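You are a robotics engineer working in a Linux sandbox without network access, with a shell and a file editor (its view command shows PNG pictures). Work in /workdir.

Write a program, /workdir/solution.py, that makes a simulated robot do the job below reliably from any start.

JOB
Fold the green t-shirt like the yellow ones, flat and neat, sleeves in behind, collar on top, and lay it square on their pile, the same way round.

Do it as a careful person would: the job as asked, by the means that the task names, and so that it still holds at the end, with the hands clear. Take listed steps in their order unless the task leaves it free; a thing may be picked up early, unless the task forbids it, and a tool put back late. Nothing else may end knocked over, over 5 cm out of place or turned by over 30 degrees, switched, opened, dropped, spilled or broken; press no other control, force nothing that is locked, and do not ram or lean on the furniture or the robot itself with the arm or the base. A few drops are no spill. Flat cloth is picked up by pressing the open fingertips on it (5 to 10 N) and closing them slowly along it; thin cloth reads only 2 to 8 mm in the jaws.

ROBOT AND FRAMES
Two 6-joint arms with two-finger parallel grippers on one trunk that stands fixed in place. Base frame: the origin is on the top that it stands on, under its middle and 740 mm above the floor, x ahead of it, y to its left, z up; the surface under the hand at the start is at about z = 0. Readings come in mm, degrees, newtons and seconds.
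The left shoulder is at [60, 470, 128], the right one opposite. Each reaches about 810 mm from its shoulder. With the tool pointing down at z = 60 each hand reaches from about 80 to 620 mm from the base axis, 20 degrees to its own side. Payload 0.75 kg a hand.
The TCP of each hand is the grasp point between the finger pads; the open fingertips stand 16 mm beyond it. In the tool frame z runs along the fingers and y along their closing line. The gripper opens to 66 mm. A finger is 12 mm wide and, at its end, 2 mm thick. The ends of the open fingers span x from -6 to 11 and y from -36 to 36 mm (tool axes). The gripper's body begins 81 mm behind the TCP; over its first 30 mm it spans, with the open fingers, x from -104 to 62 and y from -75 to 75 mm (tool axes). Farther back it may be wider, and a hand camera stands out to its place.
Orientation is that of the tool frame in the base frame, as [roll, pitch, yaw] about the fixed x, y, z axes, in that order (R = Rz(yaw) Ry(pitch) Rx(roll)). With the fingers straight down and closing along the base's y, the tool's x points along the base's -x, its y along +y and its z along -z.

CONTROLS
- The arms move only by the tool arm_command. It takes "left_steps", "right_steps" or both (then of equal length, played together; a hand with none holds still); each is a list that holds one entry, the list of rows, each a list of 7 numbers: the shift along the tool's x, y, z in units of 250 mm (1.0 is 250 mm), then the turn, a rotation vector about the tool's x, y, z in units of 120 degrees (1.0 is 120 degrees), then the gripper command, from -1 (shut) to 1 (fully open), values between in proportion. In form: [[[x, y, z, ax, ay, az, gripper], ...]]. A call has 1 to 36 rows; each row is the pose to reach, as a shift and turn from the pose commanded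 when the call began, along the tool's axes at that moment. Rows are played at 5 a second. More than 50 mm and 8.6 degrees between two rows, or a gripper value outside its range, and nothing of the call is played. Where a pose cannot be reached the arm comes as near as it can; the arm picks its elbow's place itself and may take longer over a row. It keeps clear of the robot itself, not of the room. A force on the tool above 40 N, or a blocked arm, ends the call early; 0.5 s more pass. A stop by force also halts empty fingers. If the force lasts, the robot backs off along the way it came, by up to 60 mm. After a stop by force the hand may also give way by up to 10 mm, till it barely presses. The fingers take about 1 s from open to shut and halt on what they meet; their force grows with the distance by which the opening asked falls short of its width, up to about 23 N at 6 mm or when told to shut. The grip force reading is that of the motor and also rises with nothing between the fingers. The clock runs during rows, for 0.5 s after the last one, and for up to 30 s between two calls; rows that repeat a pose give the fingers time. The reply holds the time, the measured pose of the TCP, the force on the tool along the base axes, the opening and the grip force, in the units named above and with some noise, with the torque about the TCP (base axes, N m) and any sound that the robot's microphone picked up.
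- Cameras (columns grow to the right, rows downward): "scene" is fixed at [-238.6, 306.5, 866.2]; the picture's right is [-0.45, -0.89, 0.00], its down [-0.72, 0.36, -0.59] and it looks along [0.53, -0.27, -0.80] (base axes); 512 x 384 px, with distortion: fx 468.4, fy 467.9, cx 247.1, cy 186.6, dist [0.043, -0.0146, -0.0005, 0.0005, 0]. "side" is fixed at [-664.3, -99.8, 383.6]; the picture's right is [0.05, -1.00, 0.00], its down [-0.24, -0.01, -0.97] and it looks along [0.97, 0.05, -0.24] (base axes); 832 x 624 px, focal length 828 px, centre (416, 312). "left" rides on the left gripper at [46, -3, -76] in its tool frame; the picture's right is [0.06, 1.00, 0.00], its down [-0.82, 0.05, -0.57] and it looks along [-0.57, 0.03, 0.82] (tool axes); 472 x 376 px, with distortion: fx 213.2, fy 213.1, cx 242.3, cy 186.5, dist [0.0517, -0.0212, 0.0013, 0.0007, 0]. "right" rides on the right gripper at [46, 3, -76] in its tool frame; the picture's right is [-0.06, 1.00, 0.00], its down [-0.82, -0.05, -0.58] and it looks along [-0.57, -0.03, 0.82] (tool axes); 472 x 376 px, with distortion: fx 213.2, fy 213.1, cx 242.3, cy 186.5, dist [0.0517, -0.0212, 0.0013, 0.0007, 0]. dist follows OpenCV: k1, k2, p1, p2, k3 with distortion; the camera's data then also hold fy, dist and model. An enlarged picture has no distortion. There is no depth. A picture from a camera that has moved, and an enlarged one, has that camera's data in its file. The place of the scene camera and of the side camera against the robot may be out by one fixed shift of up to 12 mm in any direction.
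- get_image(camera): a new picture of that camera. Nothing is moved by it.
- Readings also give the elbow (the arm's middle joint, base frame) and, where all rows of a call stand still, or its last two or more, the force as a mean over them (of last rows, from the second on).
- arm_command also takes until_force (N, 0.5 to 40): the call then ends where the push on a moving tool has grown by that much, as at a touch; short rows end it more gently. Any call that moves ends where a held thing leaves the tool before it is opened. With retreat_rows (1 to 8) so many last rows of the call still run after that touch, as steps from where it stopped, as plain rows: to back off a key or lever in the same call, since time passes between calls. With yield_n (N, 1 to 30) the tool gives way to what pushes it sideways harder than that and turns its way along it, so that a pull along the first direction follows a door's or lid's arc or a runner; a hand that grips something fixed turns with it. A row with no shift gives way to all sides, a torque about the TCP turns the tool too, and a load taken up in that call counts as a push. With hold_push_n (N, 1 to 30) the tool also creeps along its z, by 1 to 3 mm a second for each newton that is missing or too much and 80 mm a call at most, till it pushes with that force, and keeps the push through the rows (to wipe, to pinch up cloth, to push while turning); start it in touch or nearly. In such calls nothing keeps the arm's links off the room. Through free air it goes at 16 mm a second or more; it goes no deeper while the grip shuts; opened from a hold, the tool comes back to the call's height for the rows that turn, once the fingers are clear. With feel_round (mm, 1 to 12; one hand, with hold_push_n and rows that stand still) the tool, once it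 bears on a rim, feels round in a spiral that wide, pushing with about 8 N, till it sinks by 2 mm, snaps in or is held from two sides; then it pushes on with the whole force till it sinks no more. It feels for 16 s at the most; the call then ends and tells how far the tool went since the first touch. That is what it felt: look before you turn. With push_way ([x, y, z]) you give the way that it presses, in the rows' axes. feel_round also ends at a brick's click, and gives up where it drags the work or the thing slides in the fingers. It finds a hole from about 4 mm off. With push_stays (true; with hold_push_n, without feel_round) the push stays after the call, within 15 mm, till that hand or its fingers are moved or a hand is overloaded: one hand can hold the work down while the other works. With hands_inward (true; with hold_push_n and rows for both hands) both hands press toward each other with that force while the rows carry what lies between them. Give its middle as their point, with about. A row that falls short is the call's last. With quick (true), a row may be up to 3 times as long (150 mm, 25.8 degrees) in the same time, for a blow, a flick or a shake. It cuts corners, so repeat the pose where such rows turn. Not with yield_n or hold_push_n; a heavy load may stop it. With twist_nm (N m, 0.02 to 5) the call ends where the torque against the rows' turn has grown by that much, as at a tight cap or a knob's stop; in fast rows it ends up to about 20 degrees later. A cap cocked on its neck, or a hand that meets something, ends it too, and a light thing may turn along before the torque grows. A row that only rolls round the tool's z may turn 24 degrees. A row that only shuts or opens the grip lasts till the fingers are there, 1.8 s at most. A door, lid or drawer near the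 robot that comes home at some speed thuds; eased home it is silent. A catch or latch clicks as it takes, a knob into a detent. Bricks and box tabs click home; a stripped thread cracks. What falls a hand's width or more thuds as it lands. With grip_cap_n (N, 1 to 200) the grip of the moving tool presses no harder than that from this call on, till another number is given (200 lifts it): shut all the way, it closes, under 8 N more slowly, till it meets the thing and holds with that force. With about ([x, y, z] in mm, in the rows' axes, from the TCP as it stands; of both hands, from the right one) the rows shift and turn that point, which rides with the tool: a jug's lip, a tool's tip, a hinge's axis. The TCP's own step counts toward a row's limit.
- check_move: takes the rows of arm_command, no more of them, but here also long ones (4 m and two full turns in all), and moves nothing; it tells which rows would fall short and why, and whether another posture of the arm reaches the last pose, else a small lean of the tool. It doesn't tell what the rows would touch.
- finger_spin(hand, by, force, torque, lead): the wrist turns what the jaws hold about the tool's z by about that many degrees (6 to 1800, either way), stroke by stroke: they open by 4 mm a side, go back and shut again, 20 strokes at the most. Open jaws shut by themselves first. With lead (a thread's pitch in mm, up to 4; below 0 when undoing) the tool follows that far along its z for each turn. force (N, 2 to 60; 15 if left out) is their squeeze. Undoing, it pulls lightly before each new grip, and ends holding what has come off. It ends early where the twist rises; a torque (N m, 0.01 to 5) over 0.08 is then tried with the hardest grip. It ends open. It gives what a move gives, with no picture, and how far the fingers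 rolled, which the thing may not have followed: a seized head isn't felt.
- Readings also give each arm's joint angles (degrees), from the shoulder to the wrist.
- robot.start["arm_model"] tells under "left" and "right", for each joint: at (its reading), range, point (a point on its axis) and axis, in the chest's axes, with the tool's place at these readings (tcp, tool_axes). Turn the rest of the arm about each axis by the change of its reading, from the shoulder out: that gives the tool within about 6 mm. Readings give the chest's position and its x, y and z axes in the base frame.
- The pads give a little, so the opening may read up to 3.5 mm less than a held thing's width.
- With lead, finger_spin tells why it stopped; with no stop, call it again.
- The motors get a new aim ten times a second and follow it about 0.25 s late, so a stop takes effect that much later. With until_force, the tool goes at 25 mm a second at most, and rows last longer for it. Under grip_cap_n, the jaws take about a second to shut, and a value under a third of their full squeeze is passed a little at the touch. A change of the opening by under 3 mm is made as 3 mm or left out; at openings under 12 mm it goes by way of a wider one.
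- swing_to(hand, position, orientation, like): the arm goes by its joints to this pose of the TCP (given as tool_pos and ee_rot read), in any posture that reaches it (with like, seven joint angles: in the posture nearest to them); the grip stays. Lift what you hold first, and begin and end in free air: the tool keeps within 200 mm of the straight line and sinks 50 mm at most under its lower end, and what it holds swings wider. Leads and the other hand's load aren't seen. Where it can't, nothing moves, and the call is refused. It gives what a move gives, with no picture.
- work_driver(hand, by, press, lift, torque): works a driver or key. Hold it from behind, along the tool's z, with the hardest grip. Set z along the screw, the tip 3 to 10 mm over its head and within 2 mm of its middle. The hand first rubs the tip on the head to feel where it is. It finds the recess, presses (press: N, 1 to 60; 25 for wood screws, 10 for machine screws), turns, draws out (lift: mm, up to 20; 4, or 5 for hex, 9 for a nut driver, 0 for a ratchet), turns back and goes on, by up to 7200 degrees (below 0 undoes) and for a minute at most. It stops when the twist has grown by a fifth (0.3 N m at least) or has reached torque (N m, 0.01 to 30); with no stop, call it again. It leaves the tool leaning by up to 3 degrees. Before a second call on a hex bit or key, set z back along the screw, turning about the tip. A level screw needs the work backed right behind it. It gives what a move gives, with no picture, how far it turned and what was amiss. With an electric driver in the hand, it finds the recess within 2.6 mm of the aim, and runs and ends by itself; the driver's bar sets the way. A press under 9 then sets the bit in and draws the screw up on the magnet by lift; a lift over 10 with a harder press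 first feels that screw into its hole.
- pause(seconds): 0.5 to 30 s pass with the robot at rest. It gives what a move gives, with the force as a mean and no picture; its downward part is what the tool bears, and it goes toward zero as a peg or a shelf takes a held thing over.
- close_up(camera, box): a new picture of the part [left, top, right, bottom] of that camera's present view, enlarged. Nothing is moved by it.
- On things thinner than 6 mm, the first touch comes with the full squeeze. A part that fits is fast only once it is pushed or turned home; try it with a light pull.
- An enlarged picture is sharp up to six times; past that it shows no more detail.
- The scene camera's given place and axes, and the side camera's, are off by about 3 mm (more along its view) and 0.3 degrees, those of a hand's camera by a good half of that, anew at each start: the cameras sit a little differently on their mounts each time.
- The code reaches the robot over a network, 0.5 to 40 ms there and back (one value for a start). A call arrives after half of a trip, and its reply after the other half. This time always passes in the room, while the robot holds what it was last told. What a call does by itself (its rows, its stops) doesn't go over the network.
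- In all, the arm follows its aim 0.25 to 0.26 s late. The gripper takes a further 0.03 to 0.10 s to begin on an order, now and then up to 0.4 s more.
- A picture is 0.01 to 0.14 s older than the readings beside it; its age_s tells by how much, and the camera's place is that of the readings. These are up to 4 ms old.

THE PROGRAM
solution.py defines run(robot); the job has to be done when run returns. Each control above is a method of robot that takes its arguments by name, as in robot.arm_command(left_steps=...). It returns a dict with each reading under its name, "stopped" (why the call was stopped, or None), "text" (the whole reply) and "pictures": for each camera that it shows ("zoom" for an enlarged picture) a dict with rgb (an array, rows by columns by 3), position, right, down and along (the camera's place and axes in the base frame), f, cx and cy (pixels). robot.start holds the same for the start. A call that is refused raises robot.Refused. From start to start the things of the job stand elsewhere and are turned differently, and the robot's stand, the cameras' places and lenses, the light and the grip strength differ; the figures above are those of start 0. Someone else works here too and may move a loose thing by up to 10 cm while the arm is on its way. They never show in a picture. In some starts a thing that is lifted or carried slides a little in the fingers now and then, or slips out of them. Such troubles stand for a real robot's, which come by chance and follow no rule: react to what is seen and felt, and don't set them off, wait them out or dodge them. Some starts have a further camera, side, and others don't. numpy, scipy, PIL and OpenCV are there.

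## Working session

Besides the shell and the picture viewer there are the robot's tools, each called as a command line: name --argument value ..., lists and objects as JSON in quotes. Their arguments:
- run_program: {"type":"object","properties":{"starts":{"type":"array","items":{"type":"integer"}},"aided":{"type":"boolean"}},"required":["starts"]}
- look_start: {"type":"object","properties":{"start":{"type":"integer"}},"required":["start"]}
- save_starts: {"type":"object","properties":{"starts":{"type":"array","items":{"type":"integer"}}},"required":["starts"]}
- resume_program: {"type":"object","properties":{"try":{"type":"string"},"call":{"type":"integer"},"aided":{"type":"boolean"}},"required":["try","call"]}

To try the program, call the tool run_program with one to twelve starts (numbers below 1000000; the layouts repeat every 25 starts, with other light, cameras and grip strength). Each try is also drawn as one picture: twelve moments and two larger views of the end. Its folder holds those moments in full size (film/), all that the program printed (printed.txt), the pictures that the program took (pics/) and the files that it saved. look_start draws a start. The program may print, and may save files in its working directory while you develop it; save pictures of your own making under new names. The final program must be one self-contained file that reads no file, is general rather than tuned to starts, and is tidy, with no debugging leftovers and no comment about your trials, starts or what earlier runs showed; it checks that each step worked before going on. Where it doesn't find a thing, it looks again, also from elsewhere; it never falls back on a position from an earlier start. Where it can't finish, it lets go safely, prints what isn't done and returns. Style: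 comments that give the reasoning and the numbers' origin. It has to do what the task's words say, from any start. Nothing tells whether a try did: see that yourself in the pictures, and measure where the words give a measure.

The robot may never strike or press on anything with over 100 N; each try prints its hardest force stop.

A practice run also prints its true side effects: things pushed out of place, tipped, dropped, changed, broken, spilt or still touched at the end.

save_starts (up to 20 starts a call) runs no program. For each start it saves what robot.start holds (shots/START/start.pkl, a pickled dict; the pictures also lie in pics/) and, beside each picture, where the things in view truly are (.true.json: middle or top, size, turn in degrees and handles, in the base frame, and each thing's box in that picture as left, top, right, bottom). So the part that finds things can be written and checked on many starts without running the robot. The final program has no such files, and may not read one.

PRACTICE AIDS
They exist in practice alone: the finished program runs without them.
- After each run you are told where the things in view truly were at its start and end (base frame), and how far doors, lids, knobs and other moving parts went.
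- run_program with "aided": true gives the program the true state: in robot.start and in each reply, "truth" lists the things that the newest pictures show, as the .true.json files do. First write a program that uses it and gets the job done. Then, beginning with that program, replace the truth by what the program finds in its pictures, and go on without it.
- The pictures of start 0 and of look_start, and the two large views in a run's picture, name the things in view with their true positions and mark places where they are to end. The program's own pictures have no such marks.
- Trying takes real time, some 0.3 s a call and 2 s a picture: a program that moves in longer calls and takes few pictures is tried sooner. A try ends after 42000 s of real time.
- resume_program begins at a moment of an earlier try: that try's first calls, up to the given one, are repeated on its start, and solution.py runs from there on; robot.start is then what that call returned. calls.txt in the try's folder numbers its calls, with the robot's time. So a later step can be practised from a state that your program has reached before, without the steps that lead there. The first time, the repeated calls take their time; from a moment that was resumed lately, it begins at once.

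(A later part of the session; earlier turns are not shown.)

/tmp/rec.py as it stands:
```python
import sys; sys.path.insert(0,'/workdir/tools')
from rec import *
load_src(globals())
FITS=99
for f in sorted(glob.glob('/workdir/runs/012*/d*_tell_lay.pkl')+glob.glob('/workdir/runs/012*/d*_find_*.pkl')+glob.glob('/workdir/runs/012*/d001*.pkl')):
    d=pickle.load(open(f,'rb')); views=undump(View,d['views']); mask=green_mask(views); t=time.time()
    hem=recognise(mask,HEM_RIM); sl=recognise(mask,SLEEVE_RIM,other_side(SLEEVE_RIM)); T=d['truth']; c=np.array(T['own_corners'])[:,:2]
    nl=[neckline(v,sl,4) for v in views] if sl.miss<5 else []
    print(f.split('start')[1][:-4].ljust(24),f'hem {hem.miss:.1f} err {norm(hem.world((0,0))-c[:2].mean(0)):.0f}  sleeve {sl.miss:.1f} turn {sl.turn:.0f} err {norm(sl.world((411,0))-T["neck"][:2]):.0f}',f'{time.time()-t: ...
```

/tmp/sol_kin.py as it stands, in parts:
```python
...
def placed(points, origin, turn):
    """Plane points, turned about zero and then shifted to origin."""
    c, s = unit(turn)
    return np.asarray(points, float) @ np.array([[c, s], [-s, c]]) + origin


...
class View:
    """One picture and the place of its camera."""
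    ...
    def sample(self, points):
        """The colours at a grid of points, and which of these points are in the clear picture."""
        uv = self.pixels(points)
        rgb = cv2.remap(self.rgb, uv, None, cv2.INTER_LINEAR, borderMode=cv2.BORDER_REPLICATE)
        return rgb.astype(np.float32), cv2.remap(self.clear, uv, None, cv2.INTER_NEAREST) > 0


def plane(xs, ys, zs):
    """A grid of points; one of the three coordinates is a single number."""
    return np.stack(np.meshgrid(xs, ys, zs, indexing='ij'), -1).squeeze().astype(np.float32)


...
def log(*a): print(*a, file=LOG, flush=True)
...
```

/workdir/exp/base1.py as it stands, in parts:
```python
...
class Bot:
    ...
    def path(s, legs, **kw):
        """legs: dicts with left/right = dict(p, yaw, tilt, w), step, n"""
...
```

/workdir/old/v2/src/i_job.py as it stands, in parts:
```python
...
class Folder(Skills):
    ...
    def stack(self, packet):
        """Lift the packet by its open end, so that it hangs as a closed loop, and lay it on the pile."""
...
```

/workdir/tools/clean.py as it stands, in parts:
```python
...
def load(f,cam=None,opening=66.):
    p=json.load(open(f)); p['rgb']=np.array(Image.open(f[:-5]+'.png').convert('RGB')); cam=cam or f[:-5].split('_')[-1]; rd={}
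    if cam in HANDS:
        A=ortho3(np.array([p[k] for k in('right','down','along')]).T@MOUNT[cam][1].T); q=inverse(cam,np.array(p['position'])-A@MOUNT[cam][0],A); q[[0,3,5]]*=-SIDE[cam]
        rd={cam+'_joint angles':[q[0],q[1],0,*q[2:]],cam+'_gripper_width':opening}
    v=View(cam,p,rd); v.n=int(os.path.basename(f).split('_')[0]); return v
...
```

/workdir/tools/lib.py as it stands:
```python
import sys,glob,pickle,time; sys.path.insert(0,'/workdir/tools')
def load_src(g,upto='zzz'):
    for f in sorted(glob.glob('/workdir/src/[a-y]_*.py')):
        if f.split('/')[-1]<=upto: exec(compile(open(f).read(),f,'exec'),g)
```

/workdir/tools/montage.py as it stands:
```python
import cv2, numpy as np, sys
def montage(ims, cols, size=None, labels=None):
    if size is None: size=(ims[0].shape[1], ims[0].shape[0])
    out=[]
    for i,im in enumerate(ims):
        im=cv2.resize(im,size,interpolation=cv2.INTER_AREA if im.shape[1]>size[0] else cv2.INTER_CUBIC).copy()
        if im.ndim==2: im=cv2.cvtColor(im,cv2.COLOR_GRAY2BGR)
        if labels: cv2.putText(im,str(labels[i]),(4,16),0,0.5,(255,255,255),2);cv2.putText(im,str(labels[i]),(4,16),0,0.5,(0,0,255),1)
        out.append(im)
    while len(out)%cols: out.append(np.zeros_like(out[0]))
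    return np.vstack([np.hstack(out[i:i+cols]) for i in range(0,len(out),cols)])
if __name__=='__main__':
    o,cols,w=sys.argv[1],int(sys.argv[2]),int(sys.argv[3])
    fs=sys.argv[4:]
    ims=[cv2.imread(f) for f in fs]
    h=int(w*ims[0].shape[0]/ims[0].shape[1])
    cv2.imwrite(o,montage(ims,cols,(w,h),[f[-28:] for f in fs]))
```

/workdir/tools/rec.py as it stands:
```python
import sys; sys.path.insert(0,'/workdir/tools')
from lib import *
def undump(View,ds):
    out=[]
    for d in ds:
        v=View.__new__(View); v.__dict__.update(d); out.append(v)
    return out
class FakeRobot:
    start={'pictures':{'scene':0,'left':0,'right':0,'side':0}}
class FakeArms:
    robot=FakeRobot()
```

View /workdir/view/sheet.jpg

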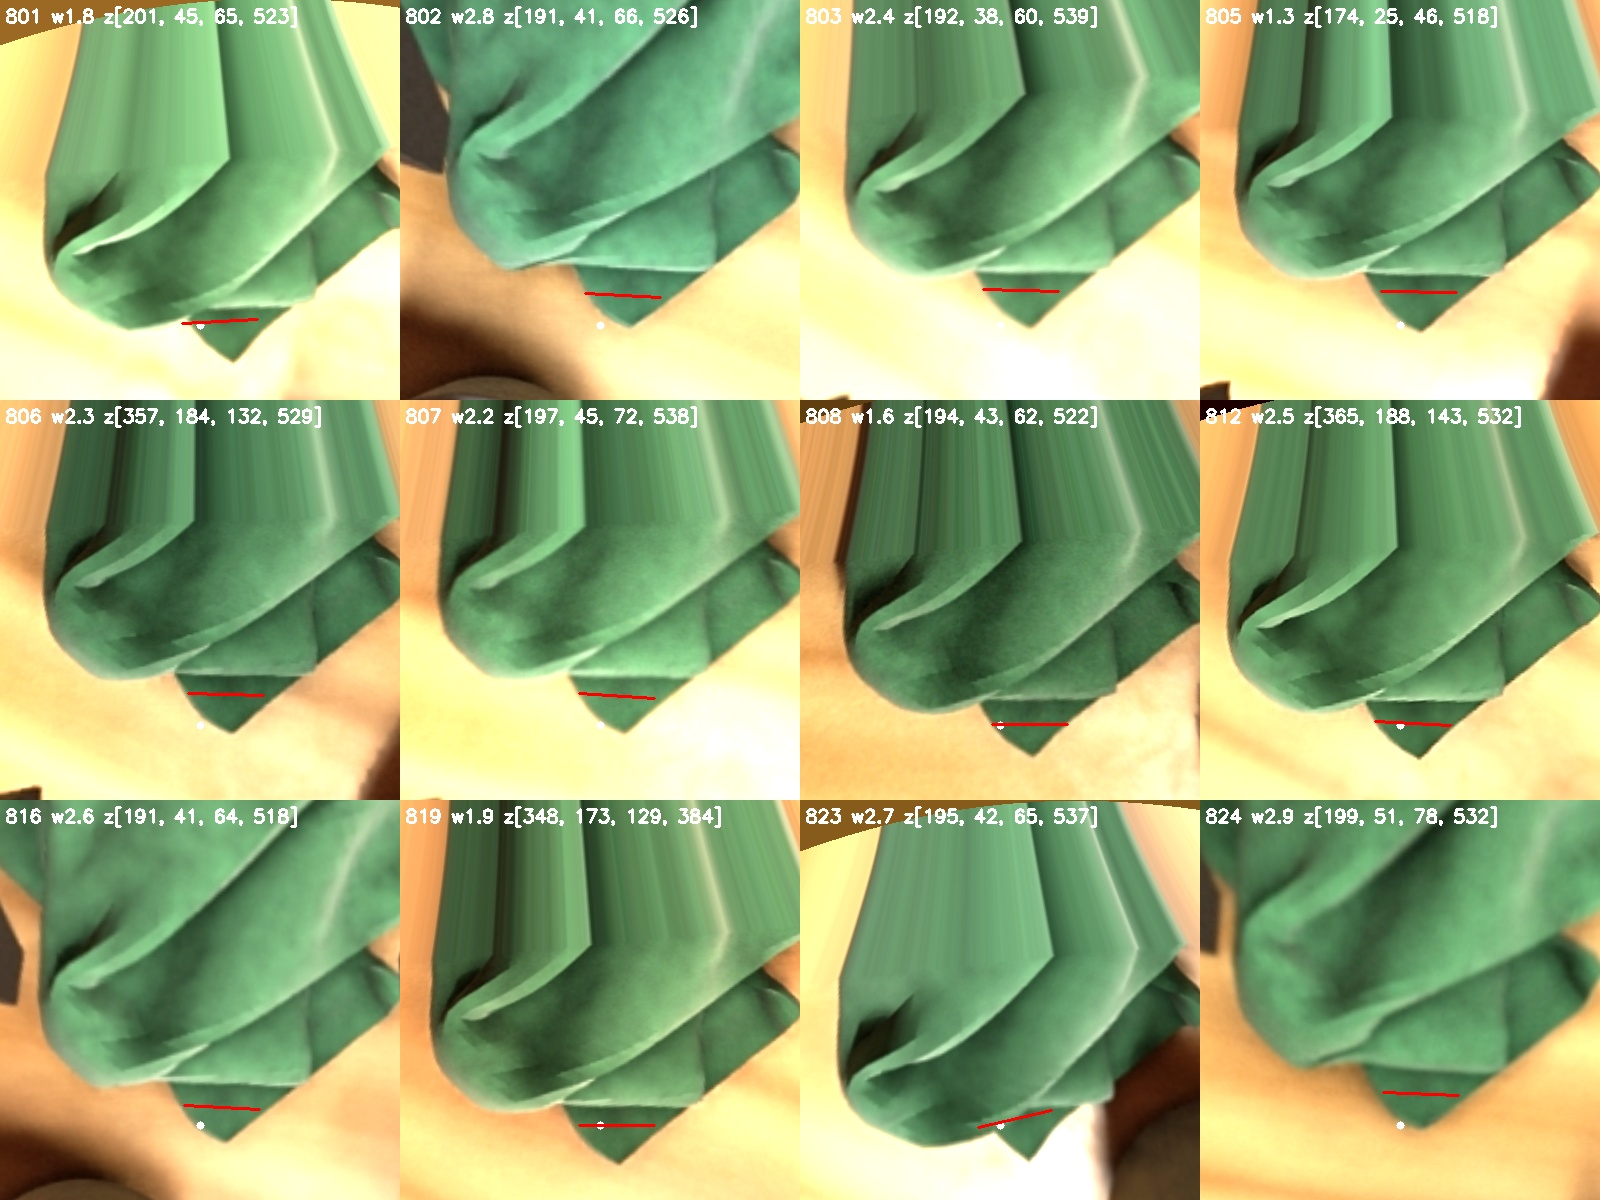

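```bash
cd /workdir; cat > tools/legs.py <<'EOF'
"""corner positions in the pile's frame after each leg of the side folds"""
import sys,re,glob,numpy as np,ast
np.set_printoptions(precision=0,suppress=True,linewidth=200)
def own(p,o,t):
    c,s=np.cos(np.radians(t)),np.sin(np.radians(t)); p=np.array(p,float); d=p[...,:2]-o; return np.stack([d[...,0]*c+d[...,1]*s,-d[...,0]*s+d[...,1]*c,p[...,2]-42],-1).round().astype(int)
for R_ in sys.argv[1:]:
  for run in sorted(glob.glob(f'/workdir/runs/{R_}_start*')):
    L=open(run+'/log.txt').read().split('\n'); on=0
    for i,l in enumerate(L):
        if '< take_fold_line' in l and not on: on=1; print(run[-4:],l.strip(),[re.findall(r' w ([\d.]+)',x) for x in L[i-8:i] if ' rows ' in x][-1:])
        m=re.search(r'SNAP (\d+) (\w+) corners (\[\[.*\]\]) neck (\[.*?\]) .*top ([\d.]+) pile (\[.*?\]) ([-\d.]+)',l)
        if m and on==1 and 'POSES' in L[i+1]:
            o,t=np.array(ast.literal_eval(m[6])[:2]),float(m[7])+90; v=[np.array(x.split(),float) for x in re.findall(r'\[([-\d. ]+)\]',L[i+1])]; C=own(ast.literal_eval(m[3]),o,t)
            print('  ',m[1],m[2][:7],'L',own(v[4],o,t),'R',own(v[5],o,t),'hem1',C[1],'slv2',C[2],'| hem0',C[0],'slv3',C[3],m[5])
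            if m[2]=='release': on=2
EOF
python3 tools/legs.py 028; python3 tools/packets.py 028 > /dev/null; cat tools/snaps.py
```

```text
t801 < take_fold_line {left:67.0,right:-100.0} [['5.8', '5.8']]
   32 carry L [ 58  97 376] R [-102  105  390] hem1 [ 72 101 131] slv2 [ 7 51 65] | hem0 [ 75  88 327] slv3 [ -6 124 265] 449.0
   33 fold_on L [ 59  87 353] R [-102   75  357] hem1 [ 82  85 107] slv2 [32 39 38] | hem0 [ 78  77 304] slv3 [  0 111 238] 417.0
   34 fold_on L [ 62 -25 253] R [-97 -52 251] hem1 [ 87 -22  11] slv2 [36 21  2] | hem0 [ 81 -38 204] slv3 [  6  -3 137] 313.0
   35 fold_on L [ 62 -85 175] R [ -96 -114  170] hem1 [ 84 -13   1] slv2 [34 20  2] | hem0 [  77 -103  127] slv3 [ 12 -70  57] 233.0
   36 fold_on L [66 68 11] R [-98  67  19] hem1 [ 87 -14   1] slv2 [37 19  1] | hem0 [91 25  1] slv3 [ 13 -40  22] 87.0
   37 release L [76 93 45] R [-108  107   57] hem1 [ 87 -15   1] slv2 [37 19  0] | hem0 [91 25  1] slv3 [ 12 -41  22] 85.0
t802 < take_fold_line {left:55.0,right:-104.0} [['5.9', '6.2']]
   30 carry L [ 53 106 395] R [-93 104 394] hem1 [ 84 117 153] slv2 [56 63 82] | hem0 [ 79 105 348] slv3 [ 11 122 280] 452.0
   31 fold_on L [ 56  88 354] R [-92  75 358] hem1 [ 74  99 108] slv2 [47 46 38] | hem0 [ 79  86 304] slv3 [  8 107 239] 414.0
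   32 fold_on L [ 50 -30 249] R [-97 -49 249] hem1 [70 14 16] slv2 [63  9  3] | hem0 [ 74 -34 203] slv3 [  5 -19 134] 307.0
   33 fold_on L [ 44 -76 164] R [ -87 -141  169] hem1 [ 65 -14  22] slv2 [66  8  6] | hem0 [ 66 -89 119] slv3 [ -2 -79  52] 231.0
   34 fold_on L [56 70 11] R [-91  79  25] hem1 [ 77 -21   4] slv2 [71  6  1] | hem0 [67 16  4] slv3 [ -3 -36  19] 86.0
   35 release L [ 68 103  48] R [-101  100   63] hem1 [ 78 -20   4] slv2 [71  6  1] | hem0 [70 17  2] slv3 [ -3 -37  19] 86.0
t805 < take_fold_line {left:56.5,right:-103.5} [['6.1', '5.8']]
   30 carry L [ 49 114 387] R [-105  114  385] hem1 [ 92 105 177] slv2 [21 79 86] | hem0 [ 73 112 325] slv3 [ 15 122 263] 451.0
   31 fold_on L [ 49  98 357] R [-103   84  359] hem1 [ 89  89 144] slv2 [19 57 54] | hem0 [ 73  96 292] slv3 [ 14 103 232] 420.0
   32 fold_on L [ 51 -20 248] R [-99 -45 254] hem1 [ 92 -19  39] slv2 [22  7  1] | hem0 [ 76 -24 185] slv3 [ 15 -13 126] 312.0
   33 fold_on L [ 50 -79 162] R [ -96 -121  169] hem1 [ 83 -19   8] slv2 [22  5  1] | hem0 [ 74 -90 100] slv3 [ 14 -72  42] 227.0
   34 fold_on L [59 76 12] R [-100   76   21] hem1 [ 81 -18   1] slv2 [22  4  0] | hem0 [82 12  1] slv3 [ 21 -43  18] 93.0
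   35 release L [65 96 50] R [-111  103   59] hem1 [ 81 -16   1] slv2 [22  4  0] | hem0 [82 12  1] slv3 [ 21 -44  17] 92.0
t806 < take_fold_line {left:62.5,right:-98.5} [['6.5']]
   38 carry L [ 56 114 392] R [-95 108 388] hem1 [ 99 119 178] slv2 [34 95 78] | hem0 [ 66 113 334] slv3 [-18 138 289] 456.0
   39 fold_on L [ 57  99 356] R [-93  78 359] hem1 [ 89 105 137] slv2 [25 73 40] | hem0 [ 64 102 295] slv3 [-24 115 256] 427.0
   40 fold_on L [ 61 -18 251] R [-88 -49 252] hem1 [97 -1 37] slv2 [23 39  4] | hem0 [ 68 -14 192] slv3 [-19  -8 149] 320.0
   41 fold_on L [ 58 -79 166] R [ -78 -146  172] hem1 [ 91 -34  23] slv2 [22 36  8] | hem0 [ 64 -72 108] slv3 [-22 -85  67] 238.0
   42 fold_on L [67 75 13] R [-90  71  20] hem1 [ 92 -28   1] slv2 [25 39  1] | hem0 [74 15  1] slv3 [-15 -20  13] 81.0
   43 release L [67 75 13] R [-90  71  20] hem1 [ 92 -28   1] slv2 [25 39  1] | hem0 [74 15  1] slv3 [-15 -20  13] 81.0
t808 < take_fold_line {left:56.5,right:-103.5} [['5.5', '5.0']]
   30 carry L [ 52 108 396] R [-104  107  382] hem1 [105 132 165] slv2 [69 76 83] | hem0 [ 87 112 360] slv3 [  6 129 285] 458.0
   31 fold_on L [ 56  84 336] R [-101   79  358] hem1 [ 65 112 103] slv2 [18 38 30] | hem0 [ 83  90 297] slv3 [-11 106 239] 412.0
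   32 fold_on L [ 56 -27 256] R [-98 -52 254] hem1 [92 -5 23] slv2 [71  1  6] | hem0 [ 88 -24 218] slv3 [  0 -22 145] 315.0
   33 fold_on L [ 53 -86 166] R [ -89 -148  170] hem1 [75  3 13] slv2 [71  1  4] | hem0 [ 82 -80 124] slv3 [ -5 -99  56] 224.0
   34 fold_on L [54 71 15] R [-100   75   25] hem1 [82 -4  4] slv2 [72  1  2] | hem0 [84 37 11] slv3 [  1 -23  22] 81.0
   35 release L [ 45 101  53] R [-100   72   47] hem1 [83 -4  4] slv2 [72  1  2] | hem0 [85 34  5] slv3 [  2 -25  21] 79.0
t816 < take_fold_line {left:58.0,right:-103.0} [['6.9', '5.0']]
   33 carry L [ 47 105 389] R [-107  103  391] hem1 [ 98 103 160] slv2 [46 64 80] | hem0 [ 56  98 355] slv3 [ 12 116 273] 453.0
   34 fold_on L [ 50  93 362] R [-104   72  360] hem1 [105  97 133] slv2 [62 54 52] | hem0 [ 61  87 327] slv3 [ 17 102 243] 425.0
   35 fold_on L [ 54 -25 248] R [-98 -53 249] hem1 [108 -12  23] slv2 [51 19  1] | hem0 [ 64 -36 215] slv3 [ 18 -21 129] 307.0
   36 fold_on L [ 49 -75 162] R [ -88 -146  169] hem1 [ 98 -18  10] slv2 [52 17  1] | hem0 [ 58 -93 133] slv3 [ 11 -89  47] 220.0
   37 fold_on L [52 73 11] R [-103   74   27] hem1 [ 98 -29   1] slv2 [57 14  1] | hem0 [58 35 16] slv3 [ 17 -37  12] 90.0
   38 release L [ 56 109  44] R [-102   88   57] hem1 [ 98 -29   1] slv2 [57 14  1] | hem0 [58 33 16] slv3 [ 17 -37  11] 89.0
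t819 < take_fold_line {left:74.5,right:-97.5} [['5.9', '5.3']]
   30 carry L [ 61  98 372] R [-105  111  388] hem1 [ 65 100 167] slv2 [-6 54 89] | hem0 [ 87 102 319] slv3 [  7 144 261] 446.0
   31 fold_on L [ 62  93 363] R [-104   80  359] hem1 [ 86  97 159] slv2 [25 61 68] | hem0 [ 91  94 312] slv3 [ 14 118 241] 418.0
   32 fold_on L [ 63 -24 240] R [-102  -48  253] hem1 [ 71 -24  39] slv2 [10  1  1] | hem0 [ 86 -26 191] slv3 [  1 -10 125] 311.0
   33 fold_on L [ 51 -57 175] R [ -91 -143  171] hem1 [ 78 -40  14] slv2 [8 0 6] | hem0 [ 74 -66 125] slv3 [  2 -62  54] 236.0
   34 fold_on L [65 76 12] R [-101   76   19] hem1 [ 79 -40   4] slv2 [10  2  1] | hem0 [90 17  4] slv3 [  8 -38   9] 79.0
   35 release L [ 60 101  43] R [-114   99   51] hem1 [ 78 -41   4] slv2 [10  2  0] | hem0 [90 17  4] slv3 [  7 -38   9] 75.0
t823 < take_fold_line {left:62.5,right:-101.5} [['6.1', '6.1']]
   31 carry L [ 58 105 390] R [-104  108  386] hem1 [106 115 154] slv2 [60 63 73] | hem0 [ 86 109 345] slv3 [ 19 133 268] 450.0
   32 fold_on L [ 62  93 360] R [-98  79 358] hem1 [106 102 121] slv2 [59 62 39] | hem0 [ 88  97 313] slv3 [ 20 111 237] 418.0
   33 fold_on L [ 61 -25 243] R [-97 -51 252] hem1 [ 97 -16   9] slv2 [50 35  1] | hem0 [ 85 -25 198] slv3 [ 11 -16 124] 312.0
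   34 fold_on L [ 58 -85 165] R [ -89 -145  169] hem1 [103 -27  17] slv2 [49 36  2] | hem0 [ 83 -87 121] slv3 [ 12 -94  43] 230.0
   35 fold_on L [60 70 10] R [-98  73  24] hem1 [ 99 -28   1] slv2 [51 31  1] | hem0 [78 23  1] slv3 [  2 -39  16] 85.0
   36 release L [ 64 100  48] R [-103   88   57] hem1 [ 99 -29   1] slv2 [50 31  1] | hem0 [78 23  1] slv3 [  2 -41  15] 84.0
t824 < take_fold_line {left:56.5,right:-103.5} [['5.5', '4.8']]
   30 carry L [ 58 111 396] R [-96 109 382] hem1 [103 131 157] slv2 [52 62 82] | hem0 [ 59 100 347] slv3 [ 30 117 263] 449.0
   31 fold_on L [ 54  84 337] R [-100   79  361] hem1 [ 46 107  92] slv2 [-20  32  34] | hem0 [ 47  75 287] slv3 [ -5  97 214] 416.0
   32 fold_on L [ 52 -25 258] R [-100  -49  254] hem1 [ 89 -13  18] slv2 [ 37 -11   1] | hem0 [ 53 -38 209] slv3 [ 17 -25 127] 312.0
   33 fold_on L [ 51 -86 166] R [ -91 -146  171] hem1 [ 65 -13   3] slv2 [ 30 -11   1] | hem0 [  49 -103  120] slv3 [ 11 -90  39] 225.0
   34 fold_on L [58 71 17] R [-98  71  22] hem1 [ 66 -18   1] slv2 [ 33 -16   0] | hem0 [61 29 11] slv3 [ 15 -36  17] 94.0
   35 release L [ 60 104  54] R [-104   88   47] hem1 [ 65 -17   1] slv2 [ 33 -16   0] | hem0 [60 28 11] slv3 [ 15 -36  16] 92.0
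"""snaps.py cols files: side (or scene) halves of snaps"""
import sys,cv2,os; sys.path.insert(0,'/workdir/tools')
from montage import montage
ims=[]
for f in sys.argv[2:]:
    im=cv2.imread(f); im=im[:,-832:] if not os.environ.get('SCENE') else im[:,:832]
    im=im.copy(); cv2.putText(im,f.split('start')[-1][:-4],(8,36),0,1.1,(255,255,255),2); ims.append(im)
c=int(sys.argv[1]); w=1900//c; cv2.imwrite('/workdir/view/sheet.jpg',montage(ims,c,(w,w*3//4)))
```

View /workdir/view/sheet.jpg

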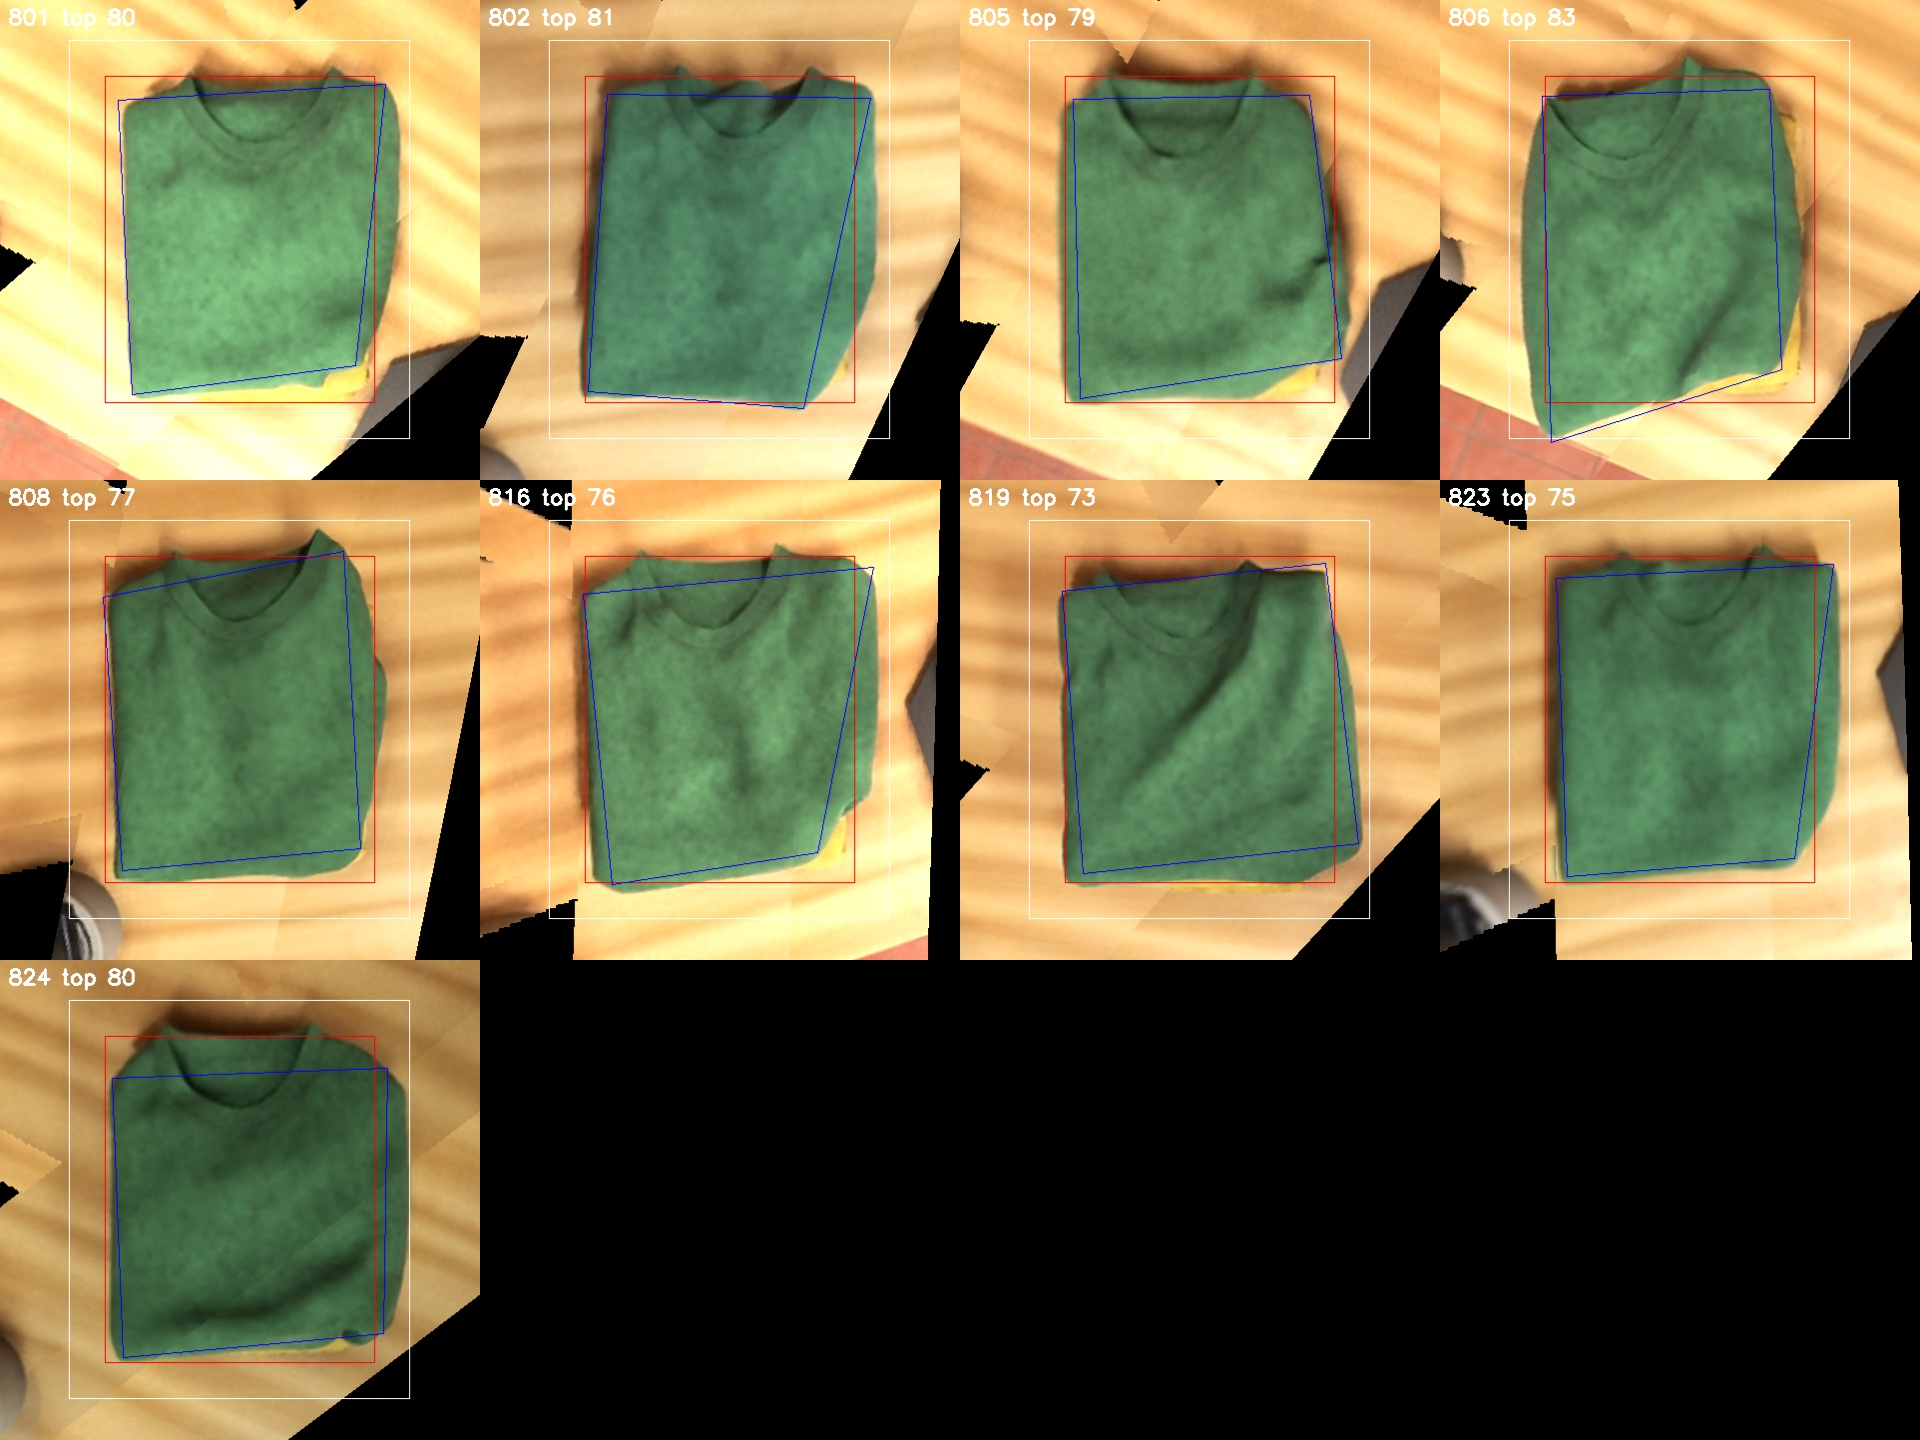

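```bash
cd /workdir; cat > tools/legpics.py <<'EOF'
import sys,glob,re,json,cv2,numpy as np; sys.path.insert(0,'/workdir/tools')
from rec import *
load_src(globals())
from montage import montage
ims=[]
for run in sys.argv[1:]:
    L_=open(run+'/log.txt').read(); i=L_.index('< take_fold_line'); S=re.findall(r'SNAP (\d+) (\w+) .*pile (\[.*?\]) ([-\d.]+)',L_[i:])[:6]
    try: p=json.load(open(run+'/pics/000_side.json'))
    except: continue
    p['rgb']=np.zeros((624,832,3),np.uint8); v=View('side',p,{}); o=np.array(eval(S[0][2])[:2]); t=float(S[0][3])+90
    g=plane([-105],np.arange(170,-190,-1.),np.arange(330,-10,-1.)).transpose(1,0,2).copy(); g[...,:2]=placed(g[...,:2],o,t)
    for n,tag,*_ in S[2:]:
        v.rgb=cv2.imread(glob.glob(f'{run}/s{int(n):03d}_*')[0])[:,-832:].copy(); im=np.uint8(np.clip(v.sample(g)[0]*1.5,0,255)).copy()
        for b in(-94,94): cv2.line(im,(170-b,300),(170-b,340),(0,0,255),1)
        cv2.putText(im,f'{run[-3:]} {n}',(5,22),0,.7,(255,255,255),2); ims.append(im)
    z=sorted(glob.glob(run+'/zoom*side.jpg'))
    ims.append(cv2.resize(cv2.imread(z[0]),(360,340)) if z else 0*im)
cv2.imwrite('/workdir/view/sheet.jpg',montage(ims,5,(380,350)))
EOF
for s in 801 802 805 808 816 823 824 819; do ls runs/028_start$s/pics/000_side.json 2>/dev/null; done; python3 tools/legpics.py runs/028_start{801,802,805,808,816,823,824}
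```

```text
runs/028_start801/pics/000_side.json
runs/028_start802/pics/000_side.json
runs/028_start805/pics/000_side.json
runs/028_start808/pics/000_side.json
runs/028_start816/pics/000_side.json
runs/028_start823/pics/000_side.json
runs/028_start824/pics/000_side.json
runs/028_start819/pics/000_side.json
```

View /workdir/view/sheet.jpg

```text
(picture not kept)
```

```bash
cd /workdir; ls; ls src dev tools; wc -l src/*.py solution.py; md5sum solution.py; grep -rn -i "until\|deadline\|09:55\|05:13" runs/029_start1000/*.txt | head
```

```text
dev
exp
old
pics
runs
shots
solution.py
src
start0
tools
view
dev:
aided1.py
b21.py
b28.py
cfg.py
hooks.py
p.py
r22.py
s1.py
var1.py
var2.py
var3.py
var4.py
var5.py
var6.py

src:
a_head.py
b_kin.py
c_arms.py
d_view.py
e_see.py
f_room.py
g_skills.py
h_shirt.py
i_job.py

tools:
after.py
ba.py
baskets.py
build.py
cam.py
chk.sh
clean.py
colours.py
cpackets.py
crop.py
cstory.py
ctrail.py
dbg1.py
dry.py
el2d.py
ends.py
firsts.py
flaps.py
halves.py
hmap.py
kin_all.sh
lags.py
last.sh
legpics.py
legs.py
lib.py
montage.py
necks.py
nips.py
nk.py
off1.py
off2.py
off3.py
off4.py
off5.py
off6.py
off7.py
packets.py
pick.py
places.py
reach1.py
reach2.py
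rec.py
result.py
rs.py
sfm.py
sheet.py
shorts.py
shots.py
sim.py
sleeves.py
snapback.py
snaps.py
stages.py
story.sh
strips.py
templ.py
top.py
trails.py
truth.py
waists.py
wrist.py
    72 src/a_head.py
    78 src/b_kin.py
   149 src/c_arms.py
   161 src/d_view.py
   184 src/e_see.py
   100 src/f_room.py
   308 src/g_skills.py
   126 src/h_shirt.py
   386 src/i_job.py
  1564 solution.py
  3128 total
47420171078d1c49cfa665ddf03ea8fc  solution.py
```

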